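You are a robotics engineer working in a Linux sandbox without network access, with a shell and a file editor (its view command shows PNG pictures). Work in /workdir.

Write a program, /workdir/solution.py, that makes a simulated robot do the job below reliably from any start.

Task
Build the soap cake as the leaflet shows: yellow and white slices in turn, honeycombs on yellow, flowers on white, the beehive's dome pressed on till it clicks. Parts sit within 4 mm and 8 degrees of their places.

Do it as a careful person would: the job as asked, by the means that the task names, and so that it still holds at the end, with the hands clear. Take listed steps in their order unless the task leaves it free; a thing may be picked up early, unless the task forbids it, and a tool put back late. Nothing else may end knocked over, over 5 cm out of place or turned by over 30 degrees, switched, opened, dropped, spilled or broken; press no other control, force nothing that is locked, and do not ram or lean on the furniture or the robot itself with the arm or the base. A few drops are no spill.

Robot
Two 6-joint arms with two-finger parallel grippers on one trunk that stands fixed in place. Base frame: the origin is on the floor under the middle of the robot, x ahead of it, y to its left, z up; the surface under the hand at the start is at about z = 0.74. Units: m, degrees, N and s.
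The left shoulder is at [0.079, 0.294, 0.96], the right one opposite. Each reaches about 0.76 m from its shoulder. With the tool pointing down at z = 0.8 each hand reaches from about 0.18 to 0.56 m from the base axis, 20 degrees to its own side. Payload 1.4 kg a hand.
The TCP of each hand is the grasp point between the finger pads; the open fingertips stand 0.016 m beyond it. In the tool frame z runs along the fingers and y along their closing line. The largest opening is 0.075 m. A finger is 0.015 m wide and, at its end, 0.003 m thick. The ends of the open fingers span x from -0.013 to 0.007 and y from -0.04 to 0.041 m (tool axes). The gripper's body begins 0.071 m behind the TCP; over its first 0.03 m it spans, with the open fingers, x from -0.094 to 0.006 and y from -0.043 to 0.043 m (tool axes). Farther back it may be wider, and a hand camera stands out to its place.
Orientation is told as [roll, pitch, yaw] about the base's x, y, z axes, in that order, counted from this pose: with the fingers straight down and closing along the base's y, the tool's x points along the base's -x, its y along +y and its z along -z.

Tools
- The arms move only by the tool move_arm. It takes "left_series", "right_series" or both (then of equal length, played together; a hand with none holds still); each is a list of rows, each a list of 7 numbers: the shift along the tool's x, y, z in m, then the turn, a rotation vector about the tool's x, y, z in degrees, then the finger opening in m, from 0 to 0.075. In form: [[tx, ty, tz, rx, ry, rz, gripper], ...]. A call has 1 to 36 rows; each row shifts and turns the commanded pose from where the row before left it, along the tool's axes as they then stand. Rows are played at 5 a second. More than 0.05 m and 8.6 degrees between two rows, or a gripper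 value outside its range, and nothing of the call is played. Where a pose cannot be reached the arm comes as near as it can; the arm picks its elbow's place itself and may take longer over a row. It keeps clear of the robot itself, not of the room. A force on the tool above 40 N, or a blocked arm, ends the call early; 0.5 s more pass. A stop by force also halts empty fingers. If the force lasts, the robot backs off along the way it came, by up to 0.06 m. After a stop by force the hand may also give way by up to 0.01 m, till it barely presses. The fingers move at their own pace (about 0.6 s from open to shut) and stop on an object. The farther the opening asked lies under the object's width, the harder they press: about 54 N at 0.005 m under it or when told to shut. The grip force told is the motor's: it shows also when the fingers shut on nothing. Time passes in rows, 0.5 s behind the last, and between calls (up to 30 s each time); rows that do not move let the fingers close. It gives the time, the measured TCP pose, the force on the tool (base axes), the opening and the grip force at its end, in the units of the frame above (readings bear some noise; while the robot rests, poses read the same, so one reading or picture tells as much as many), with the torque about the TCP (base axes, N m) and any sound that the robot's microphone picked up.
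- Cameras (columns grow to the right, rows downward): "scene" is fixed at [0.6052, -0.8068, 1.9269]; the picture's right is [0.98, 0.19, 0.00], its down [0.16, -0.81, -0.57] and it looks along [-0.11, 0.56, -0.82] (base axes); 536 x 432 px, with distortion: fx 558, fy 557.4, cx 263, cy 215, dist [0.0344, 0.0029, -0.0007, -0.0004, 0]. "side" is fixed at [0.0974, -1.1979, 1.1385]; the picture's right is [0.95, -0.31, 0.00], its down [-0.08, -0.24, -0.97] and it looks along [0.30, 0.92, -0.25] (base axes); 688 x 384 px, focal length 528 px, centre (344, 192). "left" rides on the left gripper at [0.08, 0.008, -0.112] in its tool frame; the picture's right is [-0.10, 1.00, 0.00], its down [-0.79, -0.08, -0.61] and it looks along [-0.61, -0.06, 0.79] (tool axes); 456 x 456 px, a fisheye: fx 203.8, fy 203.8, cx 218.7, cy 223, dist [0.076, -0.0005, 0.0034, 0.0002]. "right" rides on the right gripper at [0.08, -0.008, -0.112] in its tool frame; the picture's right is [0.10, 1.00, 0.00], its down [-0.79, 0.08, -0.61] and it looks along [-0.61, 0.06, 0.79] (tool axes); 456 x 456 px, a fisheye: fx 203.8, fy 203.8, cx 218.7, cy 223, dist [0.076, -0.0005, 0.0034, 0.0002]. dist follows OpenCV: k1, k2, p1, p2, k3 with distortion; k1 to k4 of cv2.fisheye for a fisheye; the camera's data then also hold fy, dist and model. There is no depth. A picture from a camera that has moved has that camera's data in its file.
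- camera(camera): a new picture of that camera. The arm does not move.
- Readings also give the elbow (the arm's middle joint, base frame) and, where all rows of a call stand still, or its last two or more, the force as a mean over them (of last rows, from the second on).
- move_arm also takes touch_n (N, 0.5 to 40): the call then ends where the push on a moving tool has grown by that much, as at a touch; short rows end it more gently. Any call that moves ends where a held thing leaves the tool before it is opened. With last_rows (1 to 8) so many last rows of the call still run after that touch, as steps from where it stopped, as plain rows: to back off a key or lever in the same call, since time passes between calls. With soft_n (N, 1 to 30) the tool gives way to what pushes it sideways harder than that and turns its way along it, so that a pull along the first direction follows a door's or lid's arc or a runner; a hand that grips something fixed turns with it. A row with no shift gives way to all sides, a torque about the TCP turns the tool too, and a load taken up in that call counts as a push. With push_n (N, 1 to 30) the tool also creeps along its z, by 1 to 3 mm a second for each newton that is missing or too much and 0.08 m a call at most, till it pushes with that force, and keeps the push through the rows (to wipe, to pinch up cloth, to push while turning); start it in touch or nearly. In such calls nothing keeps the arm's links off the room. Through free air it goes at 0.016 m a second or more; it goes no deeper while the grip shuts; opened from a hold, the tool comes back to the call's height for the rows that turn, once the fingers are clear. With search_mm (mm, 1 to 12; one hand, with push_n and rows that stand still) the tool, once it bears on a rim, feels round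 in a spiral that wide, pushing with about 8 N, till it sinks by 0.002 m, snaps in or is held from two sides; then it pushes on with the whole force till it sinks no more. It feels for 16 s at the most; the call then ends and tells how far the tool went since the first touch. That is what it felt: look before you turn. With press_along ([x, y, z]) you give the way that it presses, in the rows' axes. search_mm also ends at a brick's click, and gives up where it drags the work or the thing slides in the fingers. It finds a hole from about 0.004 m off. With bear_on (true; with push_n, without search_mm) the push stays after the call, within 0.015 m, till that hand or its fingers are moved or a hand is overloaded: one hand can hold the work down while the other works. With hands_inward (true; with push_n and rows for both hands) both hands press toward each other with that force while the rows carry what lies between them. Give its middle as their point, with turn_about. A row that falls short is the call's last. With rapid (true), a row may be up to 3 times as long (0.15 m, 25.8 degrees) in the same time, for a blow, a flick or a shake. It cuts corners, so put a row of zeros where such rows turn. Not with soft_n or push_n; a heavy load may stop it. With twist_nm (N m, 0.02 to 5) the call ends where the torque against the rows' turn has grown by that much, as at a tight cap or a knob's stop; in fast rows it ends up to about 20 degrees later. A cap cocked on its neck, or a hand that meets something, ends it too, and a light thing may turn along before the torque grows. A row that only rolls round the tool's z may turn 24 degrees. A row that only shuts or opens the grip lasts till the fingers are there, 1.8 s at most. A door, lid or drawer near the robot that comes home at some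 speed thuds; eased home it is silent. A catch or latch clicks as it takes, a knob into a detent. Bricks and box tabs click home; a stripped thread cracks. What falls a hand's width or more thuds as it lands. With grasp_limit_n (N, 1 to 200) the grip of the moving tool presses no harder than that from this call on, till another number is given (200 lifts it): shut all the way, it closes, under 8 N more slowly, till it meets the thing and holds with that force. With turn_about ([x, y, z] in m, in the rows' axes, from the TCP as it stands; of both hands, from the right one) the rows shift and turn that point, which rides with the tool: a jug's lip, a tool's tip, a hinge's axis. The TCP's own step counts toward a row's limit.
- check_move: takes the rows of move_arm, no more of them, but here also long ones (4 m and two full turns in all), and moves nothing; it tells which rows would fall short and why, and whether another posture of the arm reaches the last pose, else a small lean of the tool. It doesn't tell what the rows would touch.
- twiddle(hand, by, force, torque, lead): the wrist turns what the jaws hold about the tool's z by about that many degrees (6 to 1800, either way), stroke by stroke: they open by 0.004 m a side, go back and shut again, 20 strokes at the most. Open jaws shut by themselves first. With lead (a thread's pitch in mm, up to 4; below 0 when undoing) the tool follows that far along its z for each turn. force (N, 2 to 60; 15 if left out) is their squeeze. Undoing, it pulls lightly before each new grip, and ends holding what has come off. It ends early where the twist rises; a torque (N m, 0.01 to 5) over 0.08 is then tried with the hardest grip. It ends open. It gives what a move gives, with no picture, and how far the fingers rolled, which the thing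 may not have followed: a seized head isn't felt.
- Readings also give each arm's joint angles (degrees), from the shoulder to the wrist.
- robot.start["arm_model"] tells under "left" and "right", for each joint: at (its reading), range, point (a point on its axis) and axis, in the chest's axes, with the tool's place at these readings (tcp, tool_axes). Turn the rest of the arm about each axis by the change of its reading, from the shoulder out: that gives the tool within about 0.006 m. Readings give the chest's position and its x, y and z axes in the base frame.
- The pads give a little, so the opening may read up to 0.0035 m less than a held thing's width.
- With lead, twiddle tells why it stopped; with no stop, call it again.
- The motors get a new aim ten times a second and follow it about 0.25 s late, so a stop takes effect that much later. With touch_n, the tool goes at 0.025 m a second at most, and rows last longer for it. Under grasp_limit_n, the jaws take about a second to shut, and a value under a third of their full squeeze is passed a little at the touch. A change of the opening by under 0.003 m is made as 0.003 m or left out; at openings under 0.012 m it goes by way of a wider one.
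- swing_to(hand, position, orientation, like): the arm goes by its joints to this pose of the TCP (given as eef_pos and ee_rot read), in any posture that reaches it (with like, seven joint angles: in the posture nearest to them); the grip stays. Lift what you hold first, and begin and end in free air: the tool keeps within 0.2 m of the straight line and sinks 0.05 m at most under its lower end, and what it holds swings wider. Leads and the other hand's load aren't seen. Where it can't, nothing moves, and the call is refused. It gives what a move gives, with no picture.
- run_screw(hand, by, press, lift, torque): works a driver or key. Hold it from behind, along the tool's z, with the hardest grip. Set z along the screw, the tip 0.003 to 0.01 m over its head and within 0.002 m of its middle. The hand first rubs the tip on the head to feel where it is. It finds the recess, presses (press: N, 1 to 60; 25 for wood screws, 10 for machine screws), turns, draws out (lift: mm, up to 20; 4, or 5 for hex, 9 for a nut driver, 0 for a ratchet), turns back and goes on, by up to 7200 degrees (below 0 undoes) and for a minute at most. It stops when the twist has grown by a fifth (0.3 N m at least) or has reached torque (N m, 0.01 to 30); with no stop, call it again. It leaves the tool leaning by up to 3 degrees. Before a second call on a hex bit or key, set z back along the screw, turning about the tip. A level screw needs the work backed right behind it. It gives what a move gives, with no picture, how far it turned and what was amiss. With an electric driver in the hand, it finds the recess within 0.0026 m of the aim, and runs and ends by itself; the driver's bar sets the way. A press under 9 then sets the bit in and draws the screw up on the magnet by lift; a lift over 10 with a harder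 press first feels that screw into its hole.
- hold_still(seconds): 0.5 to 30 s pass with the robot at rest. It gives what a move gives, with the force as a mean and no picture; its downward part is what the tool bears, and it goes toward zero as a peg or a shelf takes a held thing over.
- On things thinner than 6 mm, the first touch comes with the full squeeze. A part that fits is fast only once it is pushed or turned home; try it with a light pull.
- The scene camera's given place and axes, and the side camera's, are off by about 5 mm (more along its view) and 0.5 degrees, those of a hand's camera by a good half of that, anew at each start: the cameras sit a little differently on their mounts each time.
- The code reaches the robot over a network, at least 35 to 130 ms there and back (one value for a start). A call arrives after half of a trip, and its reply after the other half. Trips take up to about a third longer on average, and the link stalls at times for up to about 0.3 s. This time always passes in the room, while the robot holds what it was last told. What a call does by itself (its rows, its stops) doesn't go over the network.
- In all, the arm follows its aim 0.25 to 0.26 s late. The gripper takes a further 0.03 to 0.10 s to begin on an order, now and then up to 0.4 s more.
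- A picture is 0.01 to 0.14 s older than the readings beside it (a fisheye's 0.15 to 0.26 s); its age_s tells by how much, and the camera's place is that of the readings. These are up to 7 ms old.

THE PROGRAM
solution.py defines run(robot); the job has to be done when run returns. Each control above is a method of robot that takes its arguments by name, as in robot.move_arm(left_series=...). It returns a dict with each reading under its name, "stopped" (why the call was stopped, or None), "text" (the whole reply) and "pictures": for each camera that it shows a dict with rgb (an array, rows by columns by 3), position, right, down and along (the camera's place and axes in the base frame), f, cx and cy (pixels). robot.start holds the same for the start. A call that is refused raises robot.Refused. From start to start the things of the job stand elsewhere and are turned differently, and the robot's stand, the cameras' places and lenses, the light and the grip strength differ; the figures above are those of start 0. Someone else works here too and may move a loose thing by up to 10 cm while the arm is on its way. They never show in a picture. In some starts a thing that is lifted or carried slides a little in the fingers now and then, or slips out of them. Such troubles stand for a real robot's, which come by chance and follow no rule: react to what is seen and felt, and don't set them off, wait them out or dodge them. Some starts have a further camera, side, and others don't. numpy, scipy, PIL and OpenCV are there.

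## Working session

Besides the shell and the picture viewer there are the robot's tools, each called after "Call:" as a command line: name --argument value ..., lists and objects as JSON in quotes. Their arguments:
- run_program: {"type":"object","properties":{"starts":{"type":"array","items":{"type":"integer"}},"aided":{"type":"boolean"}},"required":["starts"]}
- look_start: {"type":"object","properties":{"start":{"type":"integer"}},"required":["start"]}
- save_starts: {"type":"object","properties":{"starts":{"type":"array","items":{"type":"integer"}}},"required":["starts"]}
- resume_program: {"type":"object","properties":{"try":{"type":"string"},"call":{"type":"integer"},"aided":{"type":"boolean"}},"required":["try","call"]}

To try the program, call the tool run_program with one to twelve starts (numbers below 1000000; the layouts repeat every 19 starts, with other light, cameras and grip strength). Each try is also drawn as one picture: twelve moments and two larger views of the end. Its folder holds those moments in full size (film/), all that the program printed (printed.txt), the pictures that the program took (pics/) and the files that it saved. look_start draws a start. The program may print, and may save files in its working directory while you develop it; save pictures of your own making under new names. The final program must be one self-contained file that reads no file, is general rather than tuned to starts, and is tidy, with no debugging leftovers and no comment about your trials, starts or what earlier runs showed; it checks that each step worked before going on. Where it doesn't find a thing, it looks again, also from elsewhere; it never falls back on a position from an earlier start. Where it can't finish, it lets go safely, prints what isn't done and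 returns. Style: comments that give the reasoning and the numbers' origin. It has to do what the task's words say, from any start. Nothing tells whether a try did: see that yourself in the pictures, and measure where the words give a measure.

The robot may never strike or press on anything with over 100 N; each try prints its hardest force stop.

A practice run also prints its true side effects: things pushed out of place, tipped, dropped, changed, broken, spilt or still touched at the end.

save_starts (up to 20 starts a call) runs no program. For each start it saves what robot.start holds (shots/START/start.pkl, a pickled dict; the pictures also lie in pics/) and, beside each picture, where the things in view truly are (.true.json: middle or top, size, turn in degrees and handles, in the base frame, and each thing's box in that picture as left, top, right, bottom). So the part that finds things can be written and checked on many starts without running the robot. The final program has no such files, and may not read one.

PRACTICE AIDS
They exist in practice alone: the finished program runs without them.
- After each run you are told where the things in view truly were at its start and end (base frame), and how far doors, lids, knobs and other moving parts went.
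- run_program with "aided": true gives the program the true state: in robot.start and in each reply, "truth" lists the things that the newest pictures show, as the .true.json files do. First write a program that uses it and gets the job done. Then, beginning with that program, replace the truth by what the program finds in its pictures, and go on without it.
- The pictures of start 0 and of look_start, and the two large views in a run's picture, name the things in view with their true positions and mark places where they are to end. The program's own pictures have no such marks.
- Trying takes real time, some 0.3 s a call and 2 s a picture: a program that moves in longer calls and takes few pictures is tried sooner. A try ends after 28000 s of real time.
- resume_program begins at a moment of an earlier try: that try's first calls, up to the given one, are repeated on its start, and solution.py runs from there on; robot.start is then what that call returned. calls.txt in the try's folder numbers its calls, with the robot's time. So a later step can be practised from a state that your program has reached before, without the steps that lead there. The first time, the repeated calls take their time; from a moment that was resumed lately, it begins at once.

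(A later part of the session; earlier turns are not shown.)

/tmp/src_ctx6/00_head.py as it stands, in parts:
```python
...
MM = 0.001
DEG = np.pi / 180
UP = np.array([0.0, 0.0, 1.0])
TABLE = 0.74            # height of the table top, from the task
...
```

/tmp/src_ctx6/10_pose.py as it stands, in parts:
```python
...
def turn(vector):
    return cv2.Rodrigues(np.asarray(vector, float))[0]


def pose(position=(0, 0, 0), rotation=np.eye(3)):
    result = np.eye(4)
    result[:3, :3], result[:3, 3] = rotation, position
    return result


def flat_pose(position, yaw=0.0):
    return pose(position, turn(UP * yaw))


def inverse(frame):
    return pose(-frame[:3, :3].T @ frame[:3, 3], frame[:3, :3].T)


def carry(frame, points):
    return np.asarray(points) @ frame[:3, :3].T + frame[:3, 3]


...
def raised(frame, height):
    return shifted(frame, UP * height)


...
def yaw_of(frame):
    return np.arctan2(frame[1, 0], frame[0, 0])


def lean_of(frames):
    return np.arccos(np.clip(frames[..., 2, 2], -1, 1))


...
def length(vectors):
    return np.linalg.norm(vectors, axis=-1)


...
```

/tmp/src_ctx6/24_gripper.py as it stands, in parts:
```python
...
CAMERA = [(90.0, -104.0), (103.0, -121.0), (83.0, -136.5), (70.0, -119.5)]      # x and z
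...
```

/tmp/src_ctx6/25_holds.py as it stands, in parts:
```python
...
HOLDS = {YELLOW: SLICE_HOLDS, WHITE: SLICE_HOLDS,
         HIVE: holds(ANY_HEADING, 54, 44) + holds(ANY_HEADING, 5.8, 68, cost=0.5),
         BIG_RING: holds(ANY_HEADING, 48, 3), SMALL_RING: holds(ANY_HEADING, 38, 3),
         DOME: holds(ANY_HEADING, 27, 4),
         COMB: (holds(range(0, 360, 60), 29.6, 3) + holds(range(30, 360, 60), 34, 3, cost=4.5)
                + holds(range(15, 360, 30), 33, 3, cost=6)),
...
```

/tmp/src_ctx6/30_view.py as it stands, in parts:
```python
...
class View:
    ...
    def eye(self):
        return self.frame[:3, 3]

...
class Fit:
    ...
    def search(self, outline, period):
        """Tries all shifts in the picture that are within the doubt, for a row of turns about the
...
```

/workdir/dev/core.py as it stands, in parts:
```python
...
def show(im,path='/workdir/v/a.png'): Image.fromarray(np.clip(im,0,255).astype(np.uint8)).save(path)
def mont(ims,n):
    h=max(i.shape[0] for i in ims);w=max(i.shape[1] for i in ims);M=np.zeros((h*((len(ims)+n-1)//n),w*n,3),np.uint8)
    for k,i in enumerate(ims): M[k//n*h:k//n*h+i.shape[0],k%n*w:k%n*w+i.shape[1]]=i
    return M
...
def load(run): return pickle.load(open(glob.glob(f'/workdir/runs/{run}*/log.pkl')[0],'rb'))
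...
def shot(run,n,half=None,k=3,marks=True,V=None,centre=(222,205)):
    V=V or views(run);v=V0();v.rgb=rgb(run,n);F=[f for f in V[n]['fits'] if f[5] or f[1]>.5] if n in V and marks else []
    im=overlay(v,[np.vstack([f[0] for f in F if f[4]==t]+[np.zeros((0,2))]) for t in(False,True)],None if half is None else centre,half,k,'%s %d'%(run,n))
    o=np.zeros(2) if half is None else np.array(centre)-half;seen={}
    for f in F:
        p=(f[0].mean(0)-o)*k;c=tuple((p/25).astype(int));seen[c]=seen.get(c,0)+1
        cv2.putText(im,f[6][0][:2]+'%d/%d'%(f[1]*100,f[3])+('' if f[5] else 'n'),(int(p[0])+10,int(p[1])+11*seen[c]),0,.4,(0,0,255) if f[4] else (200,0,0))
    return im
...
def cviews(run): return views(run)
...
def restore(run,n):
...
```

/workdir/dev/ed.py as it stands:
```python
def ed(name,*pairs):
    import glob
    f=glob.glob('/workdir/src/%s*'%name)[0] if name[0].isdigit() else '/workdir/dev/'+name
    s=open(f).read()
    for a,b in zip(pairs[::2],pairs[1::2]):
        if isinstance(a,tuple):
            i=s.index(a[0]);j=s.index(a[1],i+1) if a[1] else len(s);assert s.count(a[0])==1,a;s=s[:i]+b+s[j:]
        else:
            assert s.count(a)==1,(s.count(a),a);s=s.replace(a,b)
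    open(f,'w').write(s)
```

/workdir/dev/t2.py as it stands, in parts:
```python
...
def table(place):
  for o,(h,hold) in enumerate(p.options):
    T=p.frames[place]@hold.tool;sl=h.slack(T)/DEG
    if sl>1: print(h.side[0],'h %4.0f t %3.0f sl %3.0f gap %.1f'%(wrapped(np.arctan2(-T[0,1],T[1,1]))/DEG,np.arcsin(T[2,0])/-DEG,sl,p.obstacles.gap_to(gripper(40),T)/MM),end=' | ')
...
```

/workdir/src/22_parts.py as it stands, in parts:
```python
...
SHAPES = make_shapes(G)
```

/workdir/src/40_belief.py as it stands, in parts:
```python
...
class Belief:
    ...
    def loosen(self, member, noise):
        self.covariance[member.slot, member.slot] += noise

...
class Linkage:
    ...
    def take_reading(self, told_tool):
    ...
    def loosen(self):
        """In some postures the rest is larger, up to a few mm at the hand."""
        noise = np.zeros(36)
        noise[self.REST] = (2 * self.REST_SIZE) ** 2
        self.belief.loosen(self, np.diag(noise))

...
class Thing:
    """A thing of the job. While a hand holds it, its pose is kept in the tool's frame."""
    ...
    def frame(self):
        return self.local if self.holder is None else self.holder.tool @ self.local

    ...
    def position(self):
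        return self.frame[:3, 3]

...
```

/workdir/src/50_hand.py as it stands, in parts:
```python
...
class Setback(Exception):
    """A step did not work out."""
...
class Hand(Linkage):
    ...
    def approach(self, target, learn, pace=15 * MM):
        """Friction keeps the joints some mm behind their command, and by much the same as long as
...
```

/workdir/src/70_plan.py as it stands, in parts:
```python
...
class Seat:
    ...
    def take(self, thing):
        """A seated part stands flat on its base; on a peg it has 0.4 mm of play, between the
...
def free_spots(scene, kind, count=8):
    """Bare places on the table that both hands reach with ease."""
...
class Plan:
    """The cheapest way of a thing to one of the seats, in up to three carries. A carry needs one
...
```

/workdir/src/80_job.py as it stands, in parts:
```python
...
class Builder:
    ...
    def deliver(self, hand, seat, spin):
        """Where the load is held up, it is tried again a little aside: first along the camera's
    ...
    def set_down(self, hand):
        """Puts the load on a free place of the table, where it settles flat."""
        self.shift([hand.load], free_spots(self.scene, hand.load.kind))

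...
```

Call:
run_program --starts '[39,40,41,46,49,50,54,55]'

```text
start 39: the program ran to its end; ended at 848 s after 531 calls; force stops 0; side effects: cake dome is still touched; picture: runs/018_start39/film.png
truly, at the start (base frame, m): cake plate middle [0.49, 0.255, 0.752], turned -90.0 degrees; soap honeycomb middle [0.215, 0.196, 0.747], turned 21.0 degrees; goat milk soap slice middle [0.311, 0.18, 0.767], turned -173.0 degrees; soap flower middle [0.613, -0.209, 0.747], turned -75.0 degrees; turmeric soap slice middle [0.351, 0.643, 0.77], turned -95.0 degrees; turmeric soap slice middle [0.498, 0.656, 0.773], turned 40.0 degrees; soap honeycomb middle [0.405, 0.087, 0.753], turned 94.0 degrees; goat milk soap slice middle [0.476, 0.437, 0.773], turned -56.0 degrees; goat milk soap slice middle [0.638, 0.654, 0.771], turned -109.0 degrees; turmeric soap slice middle [0.5, 0.523, 0.773], turned 179.0 degrees; soap honeycomb middle [0.645, 0.296, 0.747], turned 29.0 degrees; goat milk soap slice middle [0.311, 0.372, 0.767], turned 20.0 degrees; soap flower middle [0.42, 0.027, 0.753], turned -167.0 degrees; soap flower middle [0.485, -0.037, 0.753], turned -95.0 degrees; turmeric soap slice middle [0.709, 0.567, 0.767], turned -87.0 degrees; soap honeycomb middle [0.234, 0.073, 0.747], turned 153.0 degrees
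truly, at the end (base frame, m): cake plate middle [0.49, 0.255, 0.752], turned -90.0 degrees; soap honeycomb middle [0.215, 0.196, 0.747], turned 21.0 degrees; goat milk soap slice middle [0.449, 0.214, 0.781], turned -134.0 degrees; soap flower middle [0.613, -0.209, 0.747], turned -75.0 degrees; turmeric soap slice middle [0.433, 0.255, 0.781], turned -180.0 degrees; turmeric soap slice middle [0.548, 0.255, 0.781], turned 0.0 degrees; soap honeycomb middle [0.405, 0.087, 0.753], turned 94.0 degrees; goat milk soap slice middle [0.531, 0.213, 0.781], turned -46.0 degrees; goat milk soap slice middle [0.449, 0.296, 0.781], turned 134.0 degrees; turmeric soap slice middle [0.49, 0.312, 0.781], turned 91.0 degrees; soap honeycomb middle [0.645, 0.296, 0.747], turned 29.0 degrees; goat milk soap slice middle [0.531, 0.296, 0.781], turned 45.0 degrees; soap flower middle [0.42, 0.027, 0.753], turned -167.0 degrees; soap flower middle [0.485, -0.037, 0.753], turned -95.0 degrees; turmeric soap slice middle [0.49, 0.198, 0.781], turned -90.0 degrees; soap honeycomb middle [0.234, 0.073, 0.747], turned 153.0 degrees
no hold takes the dome to its place
no hold takes the dome to its place
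no hold takes the dome to its place
no hold takes the dome to its place
no hold takes the dome to its place
no hold takes the dome to its place
no hold takes the dome to its place
no hold takes the dome to its place
no hold takes the dome to its place
no hold takes the dome to its place
not in place: dome, honeycomb, flower, honeycomb, flower, honeycomb, flower, honeycomb, flower
Traceback (most recent call last):
  File "solution.py", line 2053, in run
    try: job(r)
         ~~~^^^
  File "solution.py", line 1987, in job
    builder.build()
    ~~~~~~~~~~~~~^^
  File "solution.py", line 1964, in build
    self.recover(setback)
    ~~~~~~~~~~~~^^^^^^^^^
  File "solution.py", line 2008, in new
    if before: before(s,*a,**k)
               ~~~~~~^^^^^^^^^^
  File "solution.py", line 2048, in <lambda>
    _wrap(Builder,'recover',before=lambda b,*a:(_t('SETBACK',a[0],'' if isinstance(a[0],Setback) else ''.join(_tb.format_exception(a[0]))),_K.append(1),len(_K)>_MAXK and 1/0))
                                                                                                                                                                          ~^~
ZeroDivisionError: division by zero

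real 1063 cpu 118 calls 532 seated 11

start 40: the program ran to its end; ended at 1292 s after 802 calls; force stops 0; side effects: none; picture: runs/018_start40/film.png
truly, at the start (base frame, m): cake plate middle [0.49, -0.045, 0.752], turned -90.0 degrees; soap honeycomb middle [0.594, -0.258, 0.751], turned 167.0 degrees; goat milk soap slice middle [0.42, 0.12, 0.773], turned 0.0 degrees; soap flower middle [0.625, -0.318, 0.747], turned 160.0 degrees; turmeric soap slice middle [0.388, 0.286, 0.773], turned -15.0 degrees; turmeric soap slice middle [0.307, 0.162, 0.767], turned -113.0 degrees; soap honeycomb middle [0.496, -0.481, 0.747], turned 102.0 degrees; goat milk soap slice middle [0.508, 0.113, 0.773], turned -38.0 degrees; goat milk soap slice middle [0.664, 0.436, 0.767], turned -109.0 degrees; turmeric soap slice middle [0.513, 0.21, 0.773], turned -180.0 degrees; soap honeycomb middle [0.669, -0.115, 0.747], turned -45.0 degrees; goat milk soap slice middle [0.513, 0.365, 0.771], turned 61.0 degrees; soap flower middle [0.282, -0.025, 0.747], turned -21.0 degrees; soap flower middle [0.485, -0.337, 0.753], turned -95.0 degrees; turmeric soap slice middle [0.654, 0.218, 0.771], turned -64.0 degrees; soap honeycomb middle [0.403, -0.388, 0.753], turned -95.0 degrees
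truly, at the end (base frame, m): cake plate middle [0.49, -0.045, 0.752], turned -90.0 degrees; soap honeycomb middle [0.489, 0.018, 0.803], turned -90.0 degrees; goat milk soap slice middle [0.45, -0.005, 0.781], turned 135.0 degrees; soap flower middle [0.533, -0.001, 0.803], turned -179.0 degrees; turmeric soap slice middle [0.489, 0.013, 0.781], turned 90.0 degrees; turmeric soap slice middle [0.433, -0.045, 0.781], turned -180.0 degrees; soap honeycomb middle [0.43, -0.045, 0.803], turned -180.0 degrees; goat milk soap slice middle [0.531, -0.085, 0.781], turned -45.0 degrees; goat milk soap slice middle [0.449, -0.087, 0.781], turned -135.0 degrees; turmeric soap slice middle [0.49, -0.103, 0.781], turned -90.0 degrees; soap honeycomb middle [0.553, -0.045, 0.803], turned -59.0 degrees; goat milk soap slice middle [0.531, -0.004, 0.781], turned 45.0 degrees; soap flower middle [0.534, -0.087, 0.803], turned 0.0 degrees; soap flower middle [0.447, -0.002, 0.803], turned -180.0 degrees; turmeric soap slice middle [0.548, -0.045, 0.781], turned 0.0 degrees; soap honeycomb middle [0.491, -0.106, 0.803], turned -30.0 degrees
the honeycomb is not seen where it was
the honeycomb is not seen where it was
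the cake is complete
real 1707 cpu 176 calls 803 seated 20

start 41: the program ran to its end; ended at 1260 s after 775 calls; force stops 0; side effects: none; picture: runs/018_start41/film.png
truly, at the start (base frame, m): cake plate middle [0.49, 0.055, 0.752], turned -90.0 degrees; soap honeycomb middle [0.721, -0.246, 0.747], turned 97.0 degrees; goat milk soap slice middle [0.421, 0.22, 0.773], turned 0.0 degrees; soap flower middle [0.58, -0.266, 0.753], turned 83.0 degrees; turmeric soap slice middle [0.505, 0.392, 0.773], turned -60.0 degrees; turmeric soap slice middle [0.307, 0.209, 0.767], turned 22.0 degrees; soap honeycomb middle [0.332, -0.076, 0.747], turned -96.0 degrees; goat milk soap slice middle [0.385, 0.302, 0.773], turned -3.0 degrees; goat milk soap slice middle [0.623, 0.449, 0.772], turned -123.0 degrees; turmeric soap slice middle [0.514, 0.31, 0.773], turned 180.0 degrees; soap honeycomb middle [0.426, -0.227, 0.753], turned -41.0 degrees; goat milk soap slice middle [0.409, 0.522, 0.767], turned -114.0 degrees; soap flower middle [0.392, -0.305, 0.753], turned 44.0 degrees; soap flower middle [0.485, -0.237, 0.753], turned -95.0 degrees; turmeric soap slice middle [0.515, 0.213, 0.773], turned 76.0 degrees; soap honeycomb middle [0.623, -0.135, 0.747], turned 57.0 degrees
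truly, at the end (base frame, m): cake plate middle [0.49, 0.055, 0.752], turned -90.0 degrees; soap honeycomb middle [0.553, 0.055, 0.803], turned -1.0 degrees; goat milk soap slice middle [0.449, 0.097, 0.781], turned 135.0 degrees; soap flower middle [0.533, 0.012, 0.803], turned -136.0 degrees; turmeric soap slice middle [0.49, -0.004, 0.781], turned -90.0 degrees; turmeric soap slice middle [0.491, 0.113, 0.781], turned 90.0 degrees; soap honeycomb middle [0.428, 0.056, 0.803], turned 120.0 degrees; goat milk soap slice middle [0.531, 0.095, 0.781], turned 45.0 degrees; goat milk soap slice middle [0.531, 0.015, 0.781], turned -45.0 degrees; turmeric soap slice middle [0.432, 0.055, 0.781], turned 180.0 degrees; soap honeycomb middle [0.491, -0.007, 0.803], turned -30.0 degrees; goat milk soap slice middle [0.45, 0.014, 0.781], turned -136.0 degrees; soap flower middle [0.447, 0.1, 0.803], turned 135.0 degrees; soap flower middle [0.534, 0.098, 0.803], turned 90.0 degrees; turmeric soap slice middle [0.548, 0.055, 0.781], turned 0.0 degrees; soap honeycomb middle [0.49, 0.116, 0.803], turned 150.0 degrees
the cake is complete
real 1650 cpu 159 calls 776 seated 20

start 46: the program ran to its end; ended at 1339 s after 857 calls; force stops 0; side effects: none; picture: runs/018_start46/film.png
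truly, at the start (base frame, m): cake plate middle [0.49, -0.095, 0.752], turned -90.0 degrees; soap honeycomb middle [0.67, -0.332, 0.747], turned -25.0 degrees; goat milk soap slice middle [0.283, 0.163, 0.767], turned 148.0 degrees; soap flower middle [0.267, -0.476, 0.747], turned -164.0 degrees; turmeric soap slice middle [0.505, 0.252, 0.773], turned -173.0 degrees; turmeric soap slice middle [0.399, 0.27, 0.773], turned -58.0 degrees; soap honeycomb middle [0.417, -0.29, 0.753], turned -90.0 degrees; goat milk soap slice middle [0.514, 0.069, 0.773], turned 175.0 degrees; goat milk soap slice middle [0.572, 0.36, 0.767], turned -28.0 degrees; turmeric soap slice middle [0.514, 0.16, 0.773], turned 180.0 degrees; soap honeycomb middle [0.317, -0.358, 0.747], turned 103.0 degrees; goat milk soap slice middle [0.461, 0.375, 0.767], turned -28.0 degrees; soap flower middle [0.245, -0.25, 0.747], turned 114.0 degrees; soap flower middle [0.485, -0.387, 0.753], turned -95.0 degrees; turmeric soap slice middle [0.653, 0.229, 0.771], turned 95.0 degrees; soap honeycomb middle [0.545, -0.592, 0.747], turned 3.0 degrees
truly, at the end (base frame, m): cake plate middle [0.49, -0.095, 0.752], turned -90.0 degrees; soap honeycomb middle [0.553, -0.095, 0.803], turned 0.0 degrees; goat milk soap slice middle [0.531, -0.054, 0.781], turned 45.0 degrees; soap flower middle [0.447, -0.051, 0.803], turned -90.0 degrees; turmeric soap slice middle [0.434, -0.095, 0.781], turned 180.0 degrees; turmeric soap slice middle [0.491, -0.038, 0.781], turned 90.0 degrees; soap honeycomb middle [0.49, -0.156, 0.803], turned -150.0 degrees; goat milk soap slice middle [0.449, -0.053, 0.781], turned 135.0 degrees; goat milk soap slice middle [0.449, -0.137, 0.781], turned -135.0 degrees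; turmeric soap slice middle [0.49, -0.152, 0.781], turned -90.0 degrees; soap honeycomb middle [0.43, -0.095, 0.803], turned -180.0 degrees; goat milk soap slice middle [0.531, -0.136, 0.781], turned -45.0 degrees; soap flower middle [0.535, -0.051, 0.803], turned 46.0 degrees; soap flower middle [0.448, -0.139, 0.803], turned -46.0 degrees; turmeric soap slice middle [0.548, -0.095, 0.781], turned 0.0 degrees; soap honeycomb middle [0.491, -0.034, 0.803], turned 90.0 degrees
the cake is complete
real 1806 cpu 165 calls 858 seated 20

start 49: the program ran to its end; ended at 1206 s after 750 calls; force stops 0; side effects: none; picture: runs/018_start49/film.png
truly, at the start (base frame, m): cake plate middle [0.49, 0.055, 0.752], turned -90.0 degrees; soap honeycomb middle [0.309, -0.214, 0.747], turned -133.0 degrees; goat milk soap slice middle [0.453, 0.208, 0.773], turned -82.0 degrees; soap flower middle [0.666, -0.239, 0.747], turned 135.0 degrees; turmeric soap slice middle [0.425, 0.462, 0.771], turned -43.0 degrees; turmeric soap slice middle [0.326, 0.451, 0.767], turned 165.0 degrees; soap honeycomb middle [0.257, 0.092, 0.747], turned 170.0 degrees; goat milk soap slice middle [0.71, 0.445, 0.767], turned 178.0 degrees; goat milk soap slice middle [0.547, 0.459, 0.771], turned 39.0 degrees; turmeric soap slice middle [0.513, 0.31, 0.773], turned -180.0 degrees; soap honeycomb middle [0.283, -0.029, 0.747], turned 93.0 degrees; goat milk soap slice middle [0.317, 0.224, 0.767], turned -168.0 degrees; soap flower middle [0.646, -0.103, 0.747], turned -135.0 degrees; soap flower middle [0.485, -0.237, 0.753], turned -95.0 degrees; turmeric soap slice middle [0.596, 0.351, 0.773], turned 158.0 degrees; soap honeycomb middle [0.668, -0.362, 0.747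], turned 100.0 degrees
truly, at the end (base frame, m): cake plate middle [0.49, 0.055, 0.752], turned -90.0 degrees; soap honeycomb middle [0.491, -0.006, 0.803], turned -151.0 degrees; goat milk soap slice middle [0.449, 0.095, 0.781], turned 135.0 degrees; soap flower middle [0.533, 0.098, 0.803], turned 1.0 degrees; turmeric soap slice middle [0.491, -0.003, 0.781], turned -90.0 degrees; turmeric soap slice middle [0.49, 0.112, 0.781], turned 91.0 degrees; soap honeycomb middle [0.49, 0.116, 0.803], turned 151.0 degrees; goat milk soap slice middle [0.531, 0.015, 0.781], turned -45.0 degrees; goat milk soap slice middle [0.531, 0.096, 0.781], turned 45.0 degrees; turmeric soap slice middle [0.432, 0.055, 0.781], turned 180.0 degrees; soap honeycomb middle [0.428, 0.055, 0.803], turned 0.0 degrees; goat milk soap slice middle [0.45, 0.014, 0.781], turned -135.0 degrees; soap flower middle [0.533, 0.013, 0.803], turned -91.0 degrees; soap flower middle [0.447, 0.098, 0.803], turned -135.0 degrees; turmeric soap slice middle [0.549, 0.055, 0.781], turned 0.0 degrees; soap honeycomb middle [0.553, 0.055, 0.803], turned -61.0 degrees
the cake is complete
real 1611 cpu 146 calls 751 seated 20

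start 50: the program ran to its end; ended at 1317 s after 789 calls; force stops 0; side effects: none; picture: runs/018_start50/film.png
truly, at the start (base frame, m): cake plate middle [0.49, 0.055, 0.752], turned -90.0 degrees; soap honeycomb middle [0.241, -0.34, 0.747], turned 16.0 degrees; goat milk soap slice middle [0.444, 0.525, 0.767], turned 51.0 degrees; soap flower middle [0.553, -0.168, 0.753], turned -60.0 degrees; turmeric soap slice middle [0.318, 0.293, 0.767], turned -29.0 degrees; turmeric soap slice middle [0.682, 0.514, 0.767], turned 31.0 degrees; soap honeycomb middle [0.514, -0.403, 0.747], turned -67.0 degrees; goat milk soap slice middle [0.514, 0.219, 0.773], turned 175.0 degrees; goat milk soap slice middle [0.608, 0.342, 0.773], turned 95.0 degrees; turmeric soap slice middle [0.514, 0.31, 0.773], turned 180.0 degrees; soap honeycomb middle [0.518, -0.29, 0.753], turned 151.0 degrees; goat milk soap slice middle [0.464, 0.403, 0.773], turned 172.0 degrees; soap flower middle [0.394, -0.18, 0.753], turned -12.0 degrees; soap flower middle [0.489, -0.232, 0.753], turned -95.0 degrees; turmeric soap slice middle [0.407, 0.215, 0.773], turned -15.0 degrees; soap honeycomb middle [0.223, -0.241, 0.747], turned 35.0 degrees
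truly, at the end (base frame, m): cake plate middle [0.49, 0.055, 0.752], turned -90.0 degrees; soap honeycomb middle [0.553, 0.056, 0.803], turned 119.0 degrees; goat milk soap slice middle [0.449, 0.097, 0.781], turned 135.0 degrees; soap flower middle [0.447, 0.099, 0.803], turned -135.0 degrees; turmeric soap slice middle [0.49, -0.001, 0.781], turned -90.0 degrees; turmeric soap slice middle [0.549, 0.055, 0.781], turned 0.0 degrees; soap honeycomb middle [0.49, -0.005, 0.803], turned 31.0 degrees; goat milk soap slice middle [0.45, 0.014, 0.781], turned -136.0 degrees; goat milk soap slice middle [0.531, 0.014, 0.781], turned -46.0 degrees; turmeric soap slice middle [0.49, 0.111, 0.781], turned 90.0 degrees; soap honeycomb middle [0.428, 0.055, 0.803], turned 122.0 degrees; goat milk soap slice middle [0.531, 0.096, 0.781], turned 45.0 degrees; soap flower middle [0.447, 0.011, 0.803], turned -91.0 degrees; soap flower middle [0.534, 0.1, 0.803], turned 46.0 degrees; turmeric soap slice middle [0.432, 0.055, 0.781], turned -180.0 degrees; soap honeycomb middle [0.49, 0.115, 0.803], turned 150.0 degrees
the cake is complete
real 1764 cpu 161 calls 790 seated 20

start 54: the program ran to its end; ended at 1231 s after 770 calls; force stops 0; side effects: none; picture: runs/018_start54/film.png
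truly, at the start (base frame, m): cake plate middle [0.491, -0.045, 0.752], turned -92.0 degrees; soap honeycomb middle [0.672, -0.294, 0.747], turned -82.0 degrees; goat milk soap slice middle [0.5, 0.128, 0.773], turned 14.0 degrees; soap flower middle [0.346, -0.107, 0.747], turned -21.0 degrees; turmeric soap slice middle [0.332, 0.229, 0.767], turned 1.0 degrees; turmeric soap slice middle [0.28, 0.141, 0.767], turned -33.0 degrees; soap honeycomb middle [0.367, -0.488, 0.747], turned -176.0 degrees; goat milk soap slice middle [0.405, 0.306, 0.773], turned -3.0 degrees; goat milk soap slice middle [0.519, 0.515, 0.767], turned -90.0 degrees; turmeric soap slice middle [0.513, 0.21, 0.773], turned 180.0 degrees; soap honeycomb middle [0.523, -0.448, 0.751], turned -21.0 degrees; goat milk soap slice middle [0.543, 0.331, 0.773], turned 46.0 degrees; soap flower middle [0.561, -0.237, 0.753], turned -134.0 degrees; soap flower middle [0.485, -0.337, 0.753], turned -95.0 degrees; turmeric soap slice middle [0.593, 0.21, 0.773], turned -5.0 degrees; soap honeycomb middle [0.577, -0.382, 0.753], turned -176.0 degrees
truly, at the end (base frame, m): cake plate middle [0.491, -0.045, 0.752], turned -92.0 degrees; soap honeycomb middle [0.493, 0.016, 0.803], turned 27.0 degrees; goat milk soap slice middle [0.452, -0.001, 0.781], turned 133.0 degrees; soap flower middle [0.449, 0.001, 0.803], turned -92.0 degrees; turmeric soap slice middle [0.493, 0.013, 0.781], turned 87.0 degrees; turmeric soap slice middle [0.488, -0.102, 0.781], turned -92.0 degrees; soap honeycomb middle [0.43, -0.042, 0.803], turned -122.0 degrees; goat milk soap slice middle [0.53, -0.086, 0.781], turned -47.0 degrees; goat milk soap slice middle [0.448, -0.084, 0.781], turned -138.0 degrees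; turmeric soap slice middle [0.433, -0.042, 0.781], turned 178.0 degrees; soap honeycomb middle [0.488, -0.105, 0.803], turned 89.0 degrees; goat milk soap slice middle [0.534, -0.006, 0.781], turned 43.0 degrees; soap flower middle [0.537, -0.004, 0.803], turned 177.0 degrees; soap flower middle [0.532, -0.089, 0.803], turned 177.0 degrees; turmeric soap slice middle [0.549, -0.047, 0.781], turned -3.0 degrees; soap honeycomb middle [0.553, -0.047, 0.803], turned 178.0 degrees
the cake is complete
real 1596 cpu 143 calls 771 seated 20

start 55: the program ran to its end; ended at 1387 s after 870 calls; force stops 0; side effects: none; picture: runs/018_start55/film.png
truly, at the start (base frame, m): cake plate middle [0.49, -0.095, 0.752], turned -90.0 degrees; soap honeycomb middle [0.418, -0.532, 0.747], turned -136.0 degrees; goat milk soap slice middle [0.601, 0.164, 0.773], turned -145.0 degrees; soap flower middle [0.741, -0.35, 0.747], turned 13.0 degrees; turmeric soap slice middle [0.38, 0.247, 0.773], turned 140.0 degrees; turmeric soap slice middle [0.421, 0.16, 0.773], turned 5.0 degrees; soap honeycomb middle [0.262, -0.149, 0.747], turned -154.0 degrees; goat milk soap slice middle [0.514, 0.069, 0.773], turned 175.0 degrees; goat milk soap slice middle [0.475, 0.264, 0.773], turned 20.0 degrees; turmeric soap slice middle [0.514, 0.16, 0.773], turned 180.0 degrees; soap honeycomb middle [0.328, -0.226, 0.747], turned 51.0 degrees; goat milk soap slice middle [0.628, 0.359, 0.767], turned -27.0 degrees; soap flower middle [0.464, -0.444, 0.753], turned 48.0 degrees; soap flower middle [0.485, -0.387, 0.753], turned -95.0 degrees; turmeric soap slice middle [0.299, 0.135, 0.767], turned -11.0 degrees; soap honeycomb middle [0.305, -0.462, 0.747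], turned -84.0 degrees
truly, at the end (base frame, m): cake plate middle [0.49, -0.095, 0.752], turned -90.0 degrees; soap honeycomb middle [0.429, -0.097, 0.803], turned -60.0 degrees; goat milk soap slice middle [0.53, -0.135, 0.781], turned -45.0 degrees; soap flower middle [0.532, -0.053, 0.803], turned 0.0 degrees; turmeric soap slice middle [0.548, -0.095, 0.781], turned 0.0 degrees; turmeric soap slice middle [0.49, -0.037, 0.781], turned 90.0 degrees; soap honeycomb middle [0.491, -0.033, 0.803], turned -150.0 degrees; goat milk soap slice middle [0.449, -0.137, 0.781], turned -135.0 degrees; goat milk soap slice middle [0.45, -0.056, 0.781], turned 135.0 degrees; turmeric soap slice middle [0.432, -0.096, 0.781], turned 180.0 degrees; soap honeycomb middle [0.49, -0.156, 0.803], turned 90.0 degrees; goat milk soap slice middle [0.53, -0.055, 0.781], turned 44.0 degrees; soap flower middle [0.448, -0.054, 0.803], turned 134.0 degrees; soap flower middle [0.532, -0.137, 0.803], turned -180.0 degrees; turmeric soap slice middle [0.49, -0.153, 0.781], turned -90.0 degrees; soap honeycomb middle [0.552, -0.095, 0.803], turned -120.0 degrees
the cake is complete
real 1856 cpu 179 calls 871 seated 20
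```

```bash
cd /workdir; awk '$1>=495' runs/018_start39/trace.txt | cut -c1-140 | head -50; grep -h "SETBACK\|text" runs/018_start{40,41,46,49,50,54,55}/trace.txt | cut -c1-150 | head -30
```

```text
495    held True moved [0.1 0.4 0.1 -0.0 -0.0 0.2]
496     z 145.5 miss [2.3 -0.6 -0.3] lead [2.0 -0.5 -0.3] F [2 -0 1]
497     z 137.5 miss [-1.3 0.0 -3.0] lead [1.3 -0.5 -2.1] F [-3 0 1]
498    held True moved [0.1 0.2 -0.1 -0.0 -0.0 0.1]
499     z 131.6 miss [0.3 -0.4 0.5] lead [1.4 -0.7 -1.9] F [0 -0 1]
500     z 123.6 miss [0.2 0.2 0.2] lead [1.5 -0.6 -1.8] F [-2 0 0]
501     z 114.8 miss [0.5 0.1 -0.0] lead [1.6 -0.6 -1.8] F [1 1 0]
502     z 106.0 miss [-0.2 0.3 -0.6] lead [1.6 -0.5 -2.0] F [-1 1 1]
502    sunk True [-0.2 0.3 -0.6]
503    held True moved [-0.0 -0.5 -0.1 0.4 0.1 -0.1]
503    take [0.2 -0.2 0.3] yaw -0.0 lean 0.4
504    fingers 46.0 -> 45.5, 0 N
507  PLACED [0.4 0.1 -0.1] yaw -0.0 lean 0.1 trust 4
507 FETCH dome [722 -70 740] lean 0 right w 27 floor 6 head -7 tilt 54 slack 9
511    ground z -0.2 lean 1.2 -> z -0.0 swell 0.3%
512     z 49.1 miss [-0.9 -0.5 -3.6] lead [-0.6 -0.3 -2.5] F [-6 -3 1]
513     z 38.1 miss [1.9 -0.3 0.1] lead [0.7 -0.5 -2.4] F [-0 -0 2]
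515     z 24.6 miss [-2.8 -1.9 -3.0] lead [-1.3 -1.9 -4.5] F [-7 -3 2]
516     z 20.6 miss [1.8 0.9 4.5] lead [-0.0 -1.3 -1.4] F [2 1 1]
517    fingers 0.0 -> 25.1, 52 N
519    held True moved [-0.1 1.4 -0.0 -5.5 0.1 -1.9]
519 SETBACK no hold takes the dome to its place 
520 SETBACK no hold takes the dome to its place 
521 SETBACK no hold takes the dome to its place 
522 SETBACK no hold takes the dome to its place 
523 SETBACK no hold takes the dome to its place 
524 SETBACK no hold takes the dome to its place 
525 SETBACK no hold takes the dome to its place 
526 SETBACK no hold takes the dome to its place 
527 SETBACK no hold takes the dome to its place 
528 SETBACK no hold takes the dome to its place 
529 SETBACK no hold takes the dome to its place 
531 CRASH Traceback (most recent call last):
  File "solution.py", line 2053, in run
    try: job(r)
         ~~~^^^
  File "solution.py", line 1987, in job
    builder.build()
    ~~~~~~~~~~~~~^^
  File "solution.py", line 1964, in build
    self.recover(setback)
    ~~~~~~~~~~~~^^^^^^^^^
  File "solution.py", line 2008, in new
    if before: before(s,*a,**k)
               ~~~~~~^^^^^^^^^^
  File "solution.py", line 2048, in <lambda>
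    _wrap(Builder,'recover',before=lambda b,*a:(_t('SETBACK',a[0],'' if isinstance(a[0],Setback) else ''.join(_tb.format_exception(a[0]))),_
                                                                                                                                            
ZeroDivisionError: division by zero
531 END yellow slice [0.2 -0.1 0.5] yaw 0.1 lean 0.3
81 SETBACK the honeycomb is not seen where it was 
84 SETBACK the honeycomb is not seen where it was 
580      text ['heard: snap']
471      text ['heard: snap']
589      text ['heard: snap']
448      text ['heard: snap']
453      text ['heard: snap']
533      text ['heard: snap']
608      text ['heard: snap']
```

View /workdir/runs/018_start39/film.png

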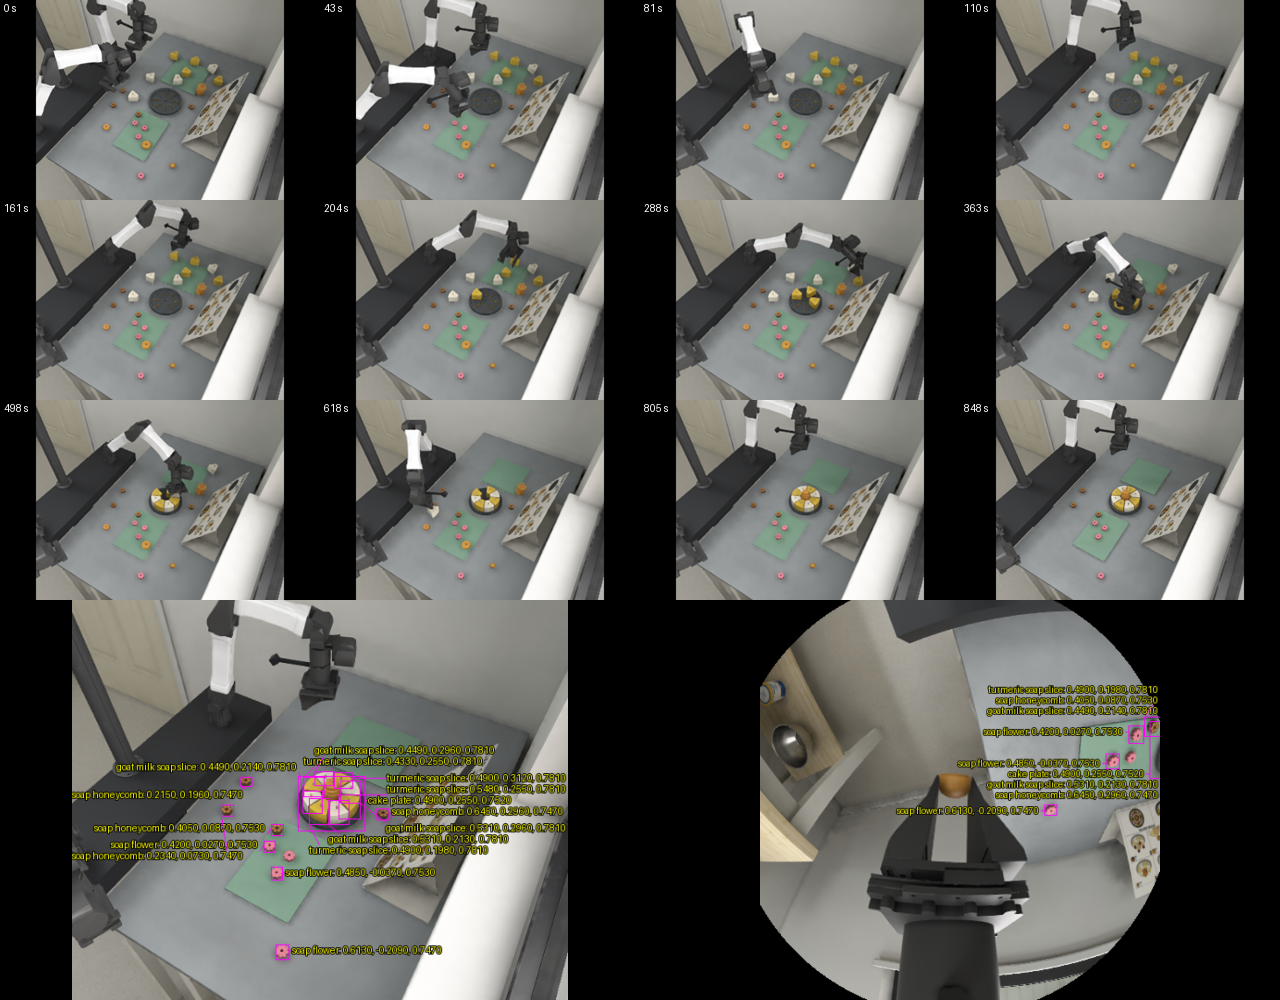

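```bash
cd /workdir; cat > dev/p5.py <<'E'
from core import *
def held_state(run,n):
    b=restore(run,n);V=cviews(run)[n];h=[x for x in b.hands if x.side==V['side']][0]
    k=[i for i,t in enumerate(V['things']) if t[3]][0];t=b.scene.things[k]
    h.take_reading(V['tool']);t.local=inverse(h.tool)@t.local;t.holder=h;h.load=t;h.hold=copy.copy(HOLDS[t.kind][0]);h.hold.tool=inverse(t.local);b.active=h
    return b,h,t
if __name__=='__main__':
    b,h,t=held_state('018_start39',519)
    T=h.hold.tool;print('camera over foot',carry(T,[(x*MM,0,z*MM) for x,z in CAMERA])[:,2].min()/MM,'tips',carry(T,[(x*MM,0,15*MM) for x in(-4.4,6.2)])[:,2].min()/MM,'tilt',180-lean_of(T)/DEG)
    p=Plan(b.scene,t,[b.seats[11]]);print(p.cost,len(free_spots(b.scene,t.kind)))
    if p.cost<99: print(p.seat.frame[:3,3],p.spin)
E
cd dev; python p5.py; cd ..; python - <<'E'
import glob,re,numpy as np
M=[]
for f in glob.glob('runs/01[68]_*/trace.txt'):
    L=open(f).read().split('\n')
    for a,b in zip(L,L[1:]):
        if 'fingers 0.0' in b and ' miss ' in a: M.append([float(x) for x in re.search(r'miss \[(.*?)\]',a).group(1).split()])
M=np.array(M);print(len(M));print(np.percentile(M,[0,1,5,25,50,75,95,99,100],axis=0).round(1).T)
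E
cd dev; python - <<'E'
from core import *
A=[]
for run in [d.split('/')[-1] for d in glob.glob('/workdir/runs/018_*')]:
    V=cviews(run);was=False
    for n in sorted(V):
        H=[t for t in V[n]['things'] if t[3]]
        if H and not was and H[0][0] not in('yellow slice','white slice','hive base'):
            T=inverse(H[0][1])@V[n]['tool'];A.append((carry(T,[(x*MM,0,15*MM) for x in(-4.4,6.2)])[:,2].min()/MM,carry(T,[(x*MM,0,z*MM) for x,z in CAMERA])[:,2].min()/MM))
        was=bool(H)
A=np.array(A);print(len(A),'tips',np.sort(A[:,0])[:10].round(1),np.sort(A[:,0])[-5:].round(1),'cam',np.sort(A[:,1])[:6].round(1))
E
```

```text
camera over foot -1.1916547714168457 tips 1.239071514417248 tilt 55.3924232564834
inf 8
308
[[-18.2  -2.1  -1.1  -0.4   0.1   0.6   1.5   2.3   4.8]
 [ -2.3  -1.8  -1.1  -0.4   0.    0.4   1.    1.9   2.5]
 [-82.   -5.3  -1.1  -0.3   0.1   0.5   1.5   4.4   4.9]]
98 tips [0.2 0.7 0.9 0.9 1.  1.1 1.2 1.3 1.5 1.6] [5.  5.5 5.5 5.8 7.7] cam [-1.2  5.8  6.9  8.3  8.8 11.4]
```

```bash
cd /workdir; cat > /tmp/e2.py <<'E'
import sys;sys.path.insert(0,'/workdir/dev')
from ed import ed
ed('70',"""        self.gates = np.array(gates) * MM
""","""        self.gates, self.tipped = np.array(gates) * MM, np.eye(4)
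""",
"return [flat_pose((0, 0, 0), yaw) for yaw in np.arange(0, 6.28, step)]","return [flat_pose((0, 0, 0), yaw) @ self.tipped for yaw in np.arange(0, 6.28, step)]")
ed('80',"""            for height in heights:
                hand.approach(raised(thing.frame @ hold.tool, height), 0.7)
""","""            for height in heights:
                miss = hand.approach(raised(thing.frame @ hold.tool, height), 0.7)
        if length(miss) > 2.5 * MM:
            hand.approach(thing.frame @ hold.tool, 0)
""",
"""            seat.take(thing)
        hand.set_fingers""","""            seat.take(thing)
        elif seat and lean_of(seat.tipped) > 0:
            thing.local = flat_pose([*thing.position[:2], TABLE], yaw_of(thing.frame))
            thing.loosen(Thing.SHOVE)
        hand.set_fingers""",
('''        """Puts the load on a free place of the table, where it settles flat."""''',"    # Keeping track"),
'''        """Puts the load on a free place of the table. If the fingers or the camera would get there
        first, it is tipped so that they rise, and let go with its edge 1.5 mm over the table."""
        thing, spots = hand.load, free_spots(self.scene, hand.load.kind)
        for lean in np.array([0, 8, 16, 24]) * DEG:
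            lift = (lean > 0) * 1.5 * MM + thing.kind.outer * np.sin(lean)
            for spot in spots:
                spot.tipped = pose(UP * lift, turn(thing.local[1, :3] * lean))
            plan = Plan(self.scene, thing, spots)
            if plan.cost < np.inf:
                return self.deliver(hand, plan.seat, plan.spin)
        raise Setback(f"there is no place to put the {thing.kind.name} down")

''')
E
python /tmp/e2.py; cd dev; python - <<'E'
from p5 import *
b,h,t=held_state('018_start39',519)
def d(hand,seat,spin): T=seat.frame@spin@inverse(t.local);print(seat.frame[:3,3],'lean',lean_of(spin)/DEG,spin[2,3]/MM,'tilt',180-lean_of(T)/DEG,'cam',carry(T,[(x*MM,0,z*MM) for x,z in CAMERA])[:,2].min()-TABLE)
b.deliver=d;b.set_down(h)
show(mont([shot('018_start40',81,k=2),shot('018_start40',84,k=2)],1))
E
cd ..; awk '$1>=60 && $1<=110' runs/018_start40/trace.txt | grep -v "  z \|held" | cut -c1-120
```

```text
[0.24 0.   0.74] lean 7.999996436490651 3.3720556271396642 tilt 47.392429110380135 cam 0.023625257171973835
60  DELIVER seat 4 [429 -36 754] head -47 tilt 17 slack 38
62   distrust honeycomb [597 -245 744] 1 -> 1
65   distrust honeycomb [597 -245 744] 1 -> 0
72    sunk True [0.6 0.2 -0.5]
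73    regain from 0.51 False
73    take [0.5 0.1 0.6] yaw 0.0 lean 0.6
74    fingers 63.0 -> 63.2, 0 N
77  PLACED [-0.4 0.9 0.1] yaw 0.4 lean 0.2 trust 4
77 FETCH honeycomb [670 -101 740] lean 1 right w 30 floor 3 head -2 tilt 40 slack 21
81   distrust honeycomb [670 -101 740] 2 -> 2
81   distrust honeycomb [670 -101 740] 2 -> 0
81 SETBACK the honeycomb is not seen where it was 
82 FETCH honeycomb [670 -101 740] lean 1 right w 30 floor 3 head -2 tilt 40 slack 21
84   distrust honeycomb [670 -101 740] 2 -> -2
84   distrust honeycomb [670 -101 740] 2 -> -4
84 SETBACK the honeycomb is not seen where it was 
87 FOUND 4 4444 4424 4 1 4 4 1211 4441
87 FETCH yellow slice [383 294 746] lean 1 left w 55 floor 24 head -104 tilt 15 slack 16
91    ground z 6.1 lean 0.6 -> z 6.0 swell -0.2%
97    fingers 0.0 -> 54.2, 50 N
99  DELIVER seat 2 [488 26 754] head 35 tilt 17 slack 38
101   distrust honeycomb [597 -246 744] 1 -> 0
104   distrust honeycomb [597 -246 744] 1 -> -1
109   distrust honeycomb [633 -177 740] 1 -> 2
```

View /workdir/v/a.png

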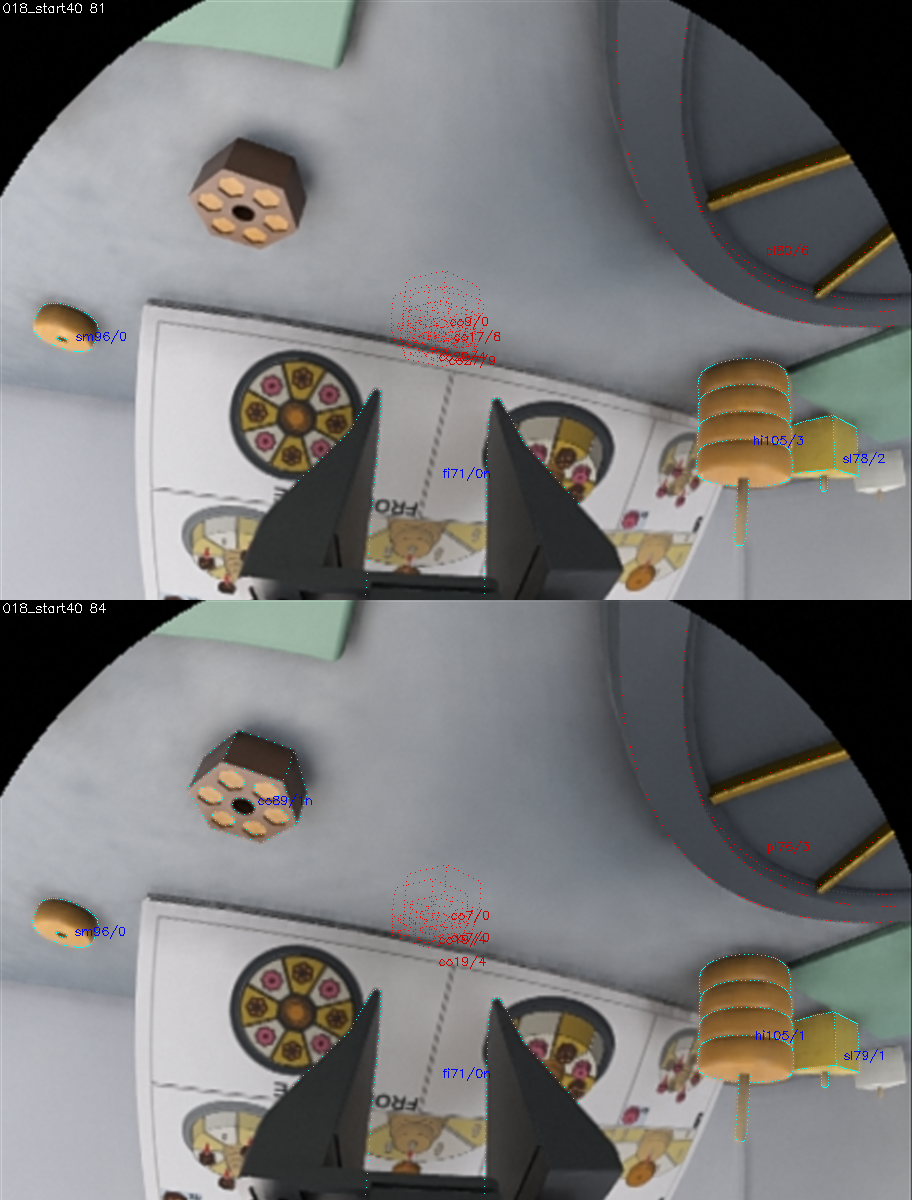

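```bash
cd /workdir; cd dev; python - <<'E'
from core import *
for d in sorted(glob.glob('/workdir/runs/01[1-8]_*')):
    run=d.split('/')[-1]
    if not glob.glob(d+'/log.pkl'): continue
    log=load(run);g=None;k=0
    for n,(name,kw,r) in enumerate(log):
        if name!='move_arm': continue
        s='left' if 'left_series' in kw else 'right'
        rows=kw[s+'_series']
        if rows[-1][6]==0 and (g is None): g=(n,r['time_s'],np.array(r[s+'_eef_pos']),r[s+'_width']);k+=1
        if rows[-1][6]>0: g=None
        if r['stopped'] and 'left the tool' in r['stopped'] and g:
            print(run,'call',n,'grasp#',k,'calls after',n-g[0],'dt %.1f'%(r['time_s']-g[1]),'w %.0f'%(g[3]/MM),'moved',((r[s+'_eef_pos']-g[2])/MM).round(),r.get('heard'),r['stopped'][:20])
E
grep -h "held True moved" /workdir/runs/01[68]_*/trace.txt | awk '{gsub(/[\[\]]/,"");a=sqrt($5*$5+$6*$6+$7*$7);b=sqrt($8*$8+$9*$9+$10*$10); if(a>6||b>4.5) print}' | head -20
```

```text
013_start2 call 130 grasp# 4 calls after 1 dt 2.3 w 54 moved [ 0. -1. 25.] None stopped in row 6 (le
013_start2 call 301 grasp# 11 calls after 1 dt 2.5 w 54 moved [ 8. -1. 24.] None stopped in row 6 (ri
013_start3 call 297 grasp# 9 calls after 1 dt 1.5 w 5 moved [ 1. -1. 27.] None stopped in row 6 (le
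014_start0 call 79 grasp# 2 calls after 3 dt 6.0 w 54 moved [ -13. -163.   69.] None stopped in row 12 (l
014_start0 call 170 grasp# 5 calls after 3 dt 5.0 w 5 moved [ -5. -13. 130.] thud stopped in row 7 (le
016_start37 call 428 grasp# 9 calls after 1 dt 2.5 w 54 moved [ 0. -2. 24.] None stopped in row 6 (le
394    held True moved 0.1 -13.0 0.5 -13.5 -0.4 -3.4
603    held True moved -0.1 1.2 0.4 6.4 0.2 3.7
776    held True moved -0.9 2.3 1.2 -0.9 -0.0 -4.9
555    held True moved 6.7 4.4 -20.3 -0.1 0.4 6.1
643    held True moved 0.6 -0.0 0.4 3.7 1.7 -4.3
519    held True moved -0.1 1.4 -0.0 -5.5 0.1 -1.9
473    held True moved 0.3 7.4 -0.8 0.9 -0.1 -0.9
211    held True moved -0.2 1.3 -3.1 0.5 -0.1 5.0
450    held True moved 0.5 8.9 -0.3 0.8 -0.1 -0.3
521    held True moved -0.1 3.6 0.7 -5.8 0.2 1.4
565    held True moved -0.1 8.1 1.7 2.2 0.3 0.4
```

```bash
cd /workdir; cat src/00_head.py; sed -n 26,52p src/35_topmap.py; awk 'length>100{print FILENAME": "FNR": "length}' src/*.py | grep -v 22_parts | tr '\n' ';'; python -m pyflakes --version; python -m pycodestyle --version; python - <<'E'
import sys;sys.path.insert(0,'dev')
from core import *
pickle.dump({k:(s.points,s.steps,s.left,s.right,s.need,s.ridge,s.own,s.blocks.planes,s.crispness) for k,s in SHAPES.items()},open('/tmp/shapes_old.pkl','wb'))
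E
```

```text
"""Build the soap cake."""
import contextlib
import copy
import functools
import itertools

import cv2
import numpy as np
from scipy.linalg import block_diag
from scipy.spatial import ConvexHull
from scipy.spatial.transform import Rotation

MM = 0.001
DEG = np.pi / 180
UP = np.array([0.0, 0.0, 1.0])
TABLE = 0.74            # height of the table top, from the task
MAT = 6 * MM            # thickness of the two green mats
OPEN = 0.075            # widest opening of the fingers



    def likely_places(self, kind, most=6):
        """Middles and yaws of the top faces that match best in tint and outline."""
        likeness = kind.likeness(self.tints)
        if kind is HIVE:    # its top hardly stands out from its side, but its side is tall
            for depth in (0.03, 0.055):
                pixels = self.view.project(self.points - UP * depth)
                likeness *= kind.likeness(self.view.look_up(self.view.tints, pixels))
        likeness = cv2.GaussianBlur(likeness, (0, 0), 0.4 * kind.inner / self.STEP)
        rows, columns = np.nonzero(self.usable & ((likeness > 0.3) | (kind is PLATE)))
        if not len(rows):
            return
        yaws = np.arange(0, 360, 10) * DEG if kind.period > np.pi else [0.0]
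        shares = np.zeros((len(yaws), len(rows)), np.float32)
        start = np.ravel_multi_index((0, rows + 60, columns + 60), self.edges.shape)
        for share, yaw in zip(shares, yaws):
            rim = kind.rim @ turn(UP * yaw)[:2, :2].T
            run = np.roll(rim, -1, 0) - np.roll(rim, 1, 0)
            normals = np.round(np.arctan2(-run[:, 0], run[:, 1]) / (np.pi / 8)).astype(int) % 8
            offsets = np.c_[normals, np.round(rim / self.STEP).astype(int)] @ self.edges.strides
            for offset in offsets // self.edges.itemsize:
                share += self.edges.take(start + offset) / len(rim)
        scores = shares.max(0) * (1 if kind is PLATE else likeness[rows, columns] ** 0.25)
        if kind is HIVE:
            scores = likeness[rows, columns]
        points = self.points[rows, columns]
        while most and scores.max() > 0.3:
src/25_holds.py: 20: 101;src/60_scene.py: 77: 101;src/60_scene.py: 152: 102;src/60_scene.py: 154: 102;src/60_scene.py: 203: 101;src/70_plan.py: 69: 104;src/70_plan.py: 79: 101;src/70_plan.py: 109: 101;src/70_plan.py: 130: 101;src/70_plan.py: 132: 103;src/70_plan.py: 149: 103;src/80_job.py: 44: 103;src/80_job.py: 93: 103;src/80_job.py: 248: 101;src/80_job.py: 277: 101;src/80_job.py: 283: 101;
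python3.13: No module named pyflakes
python3.13: No module named pycodestyle
```

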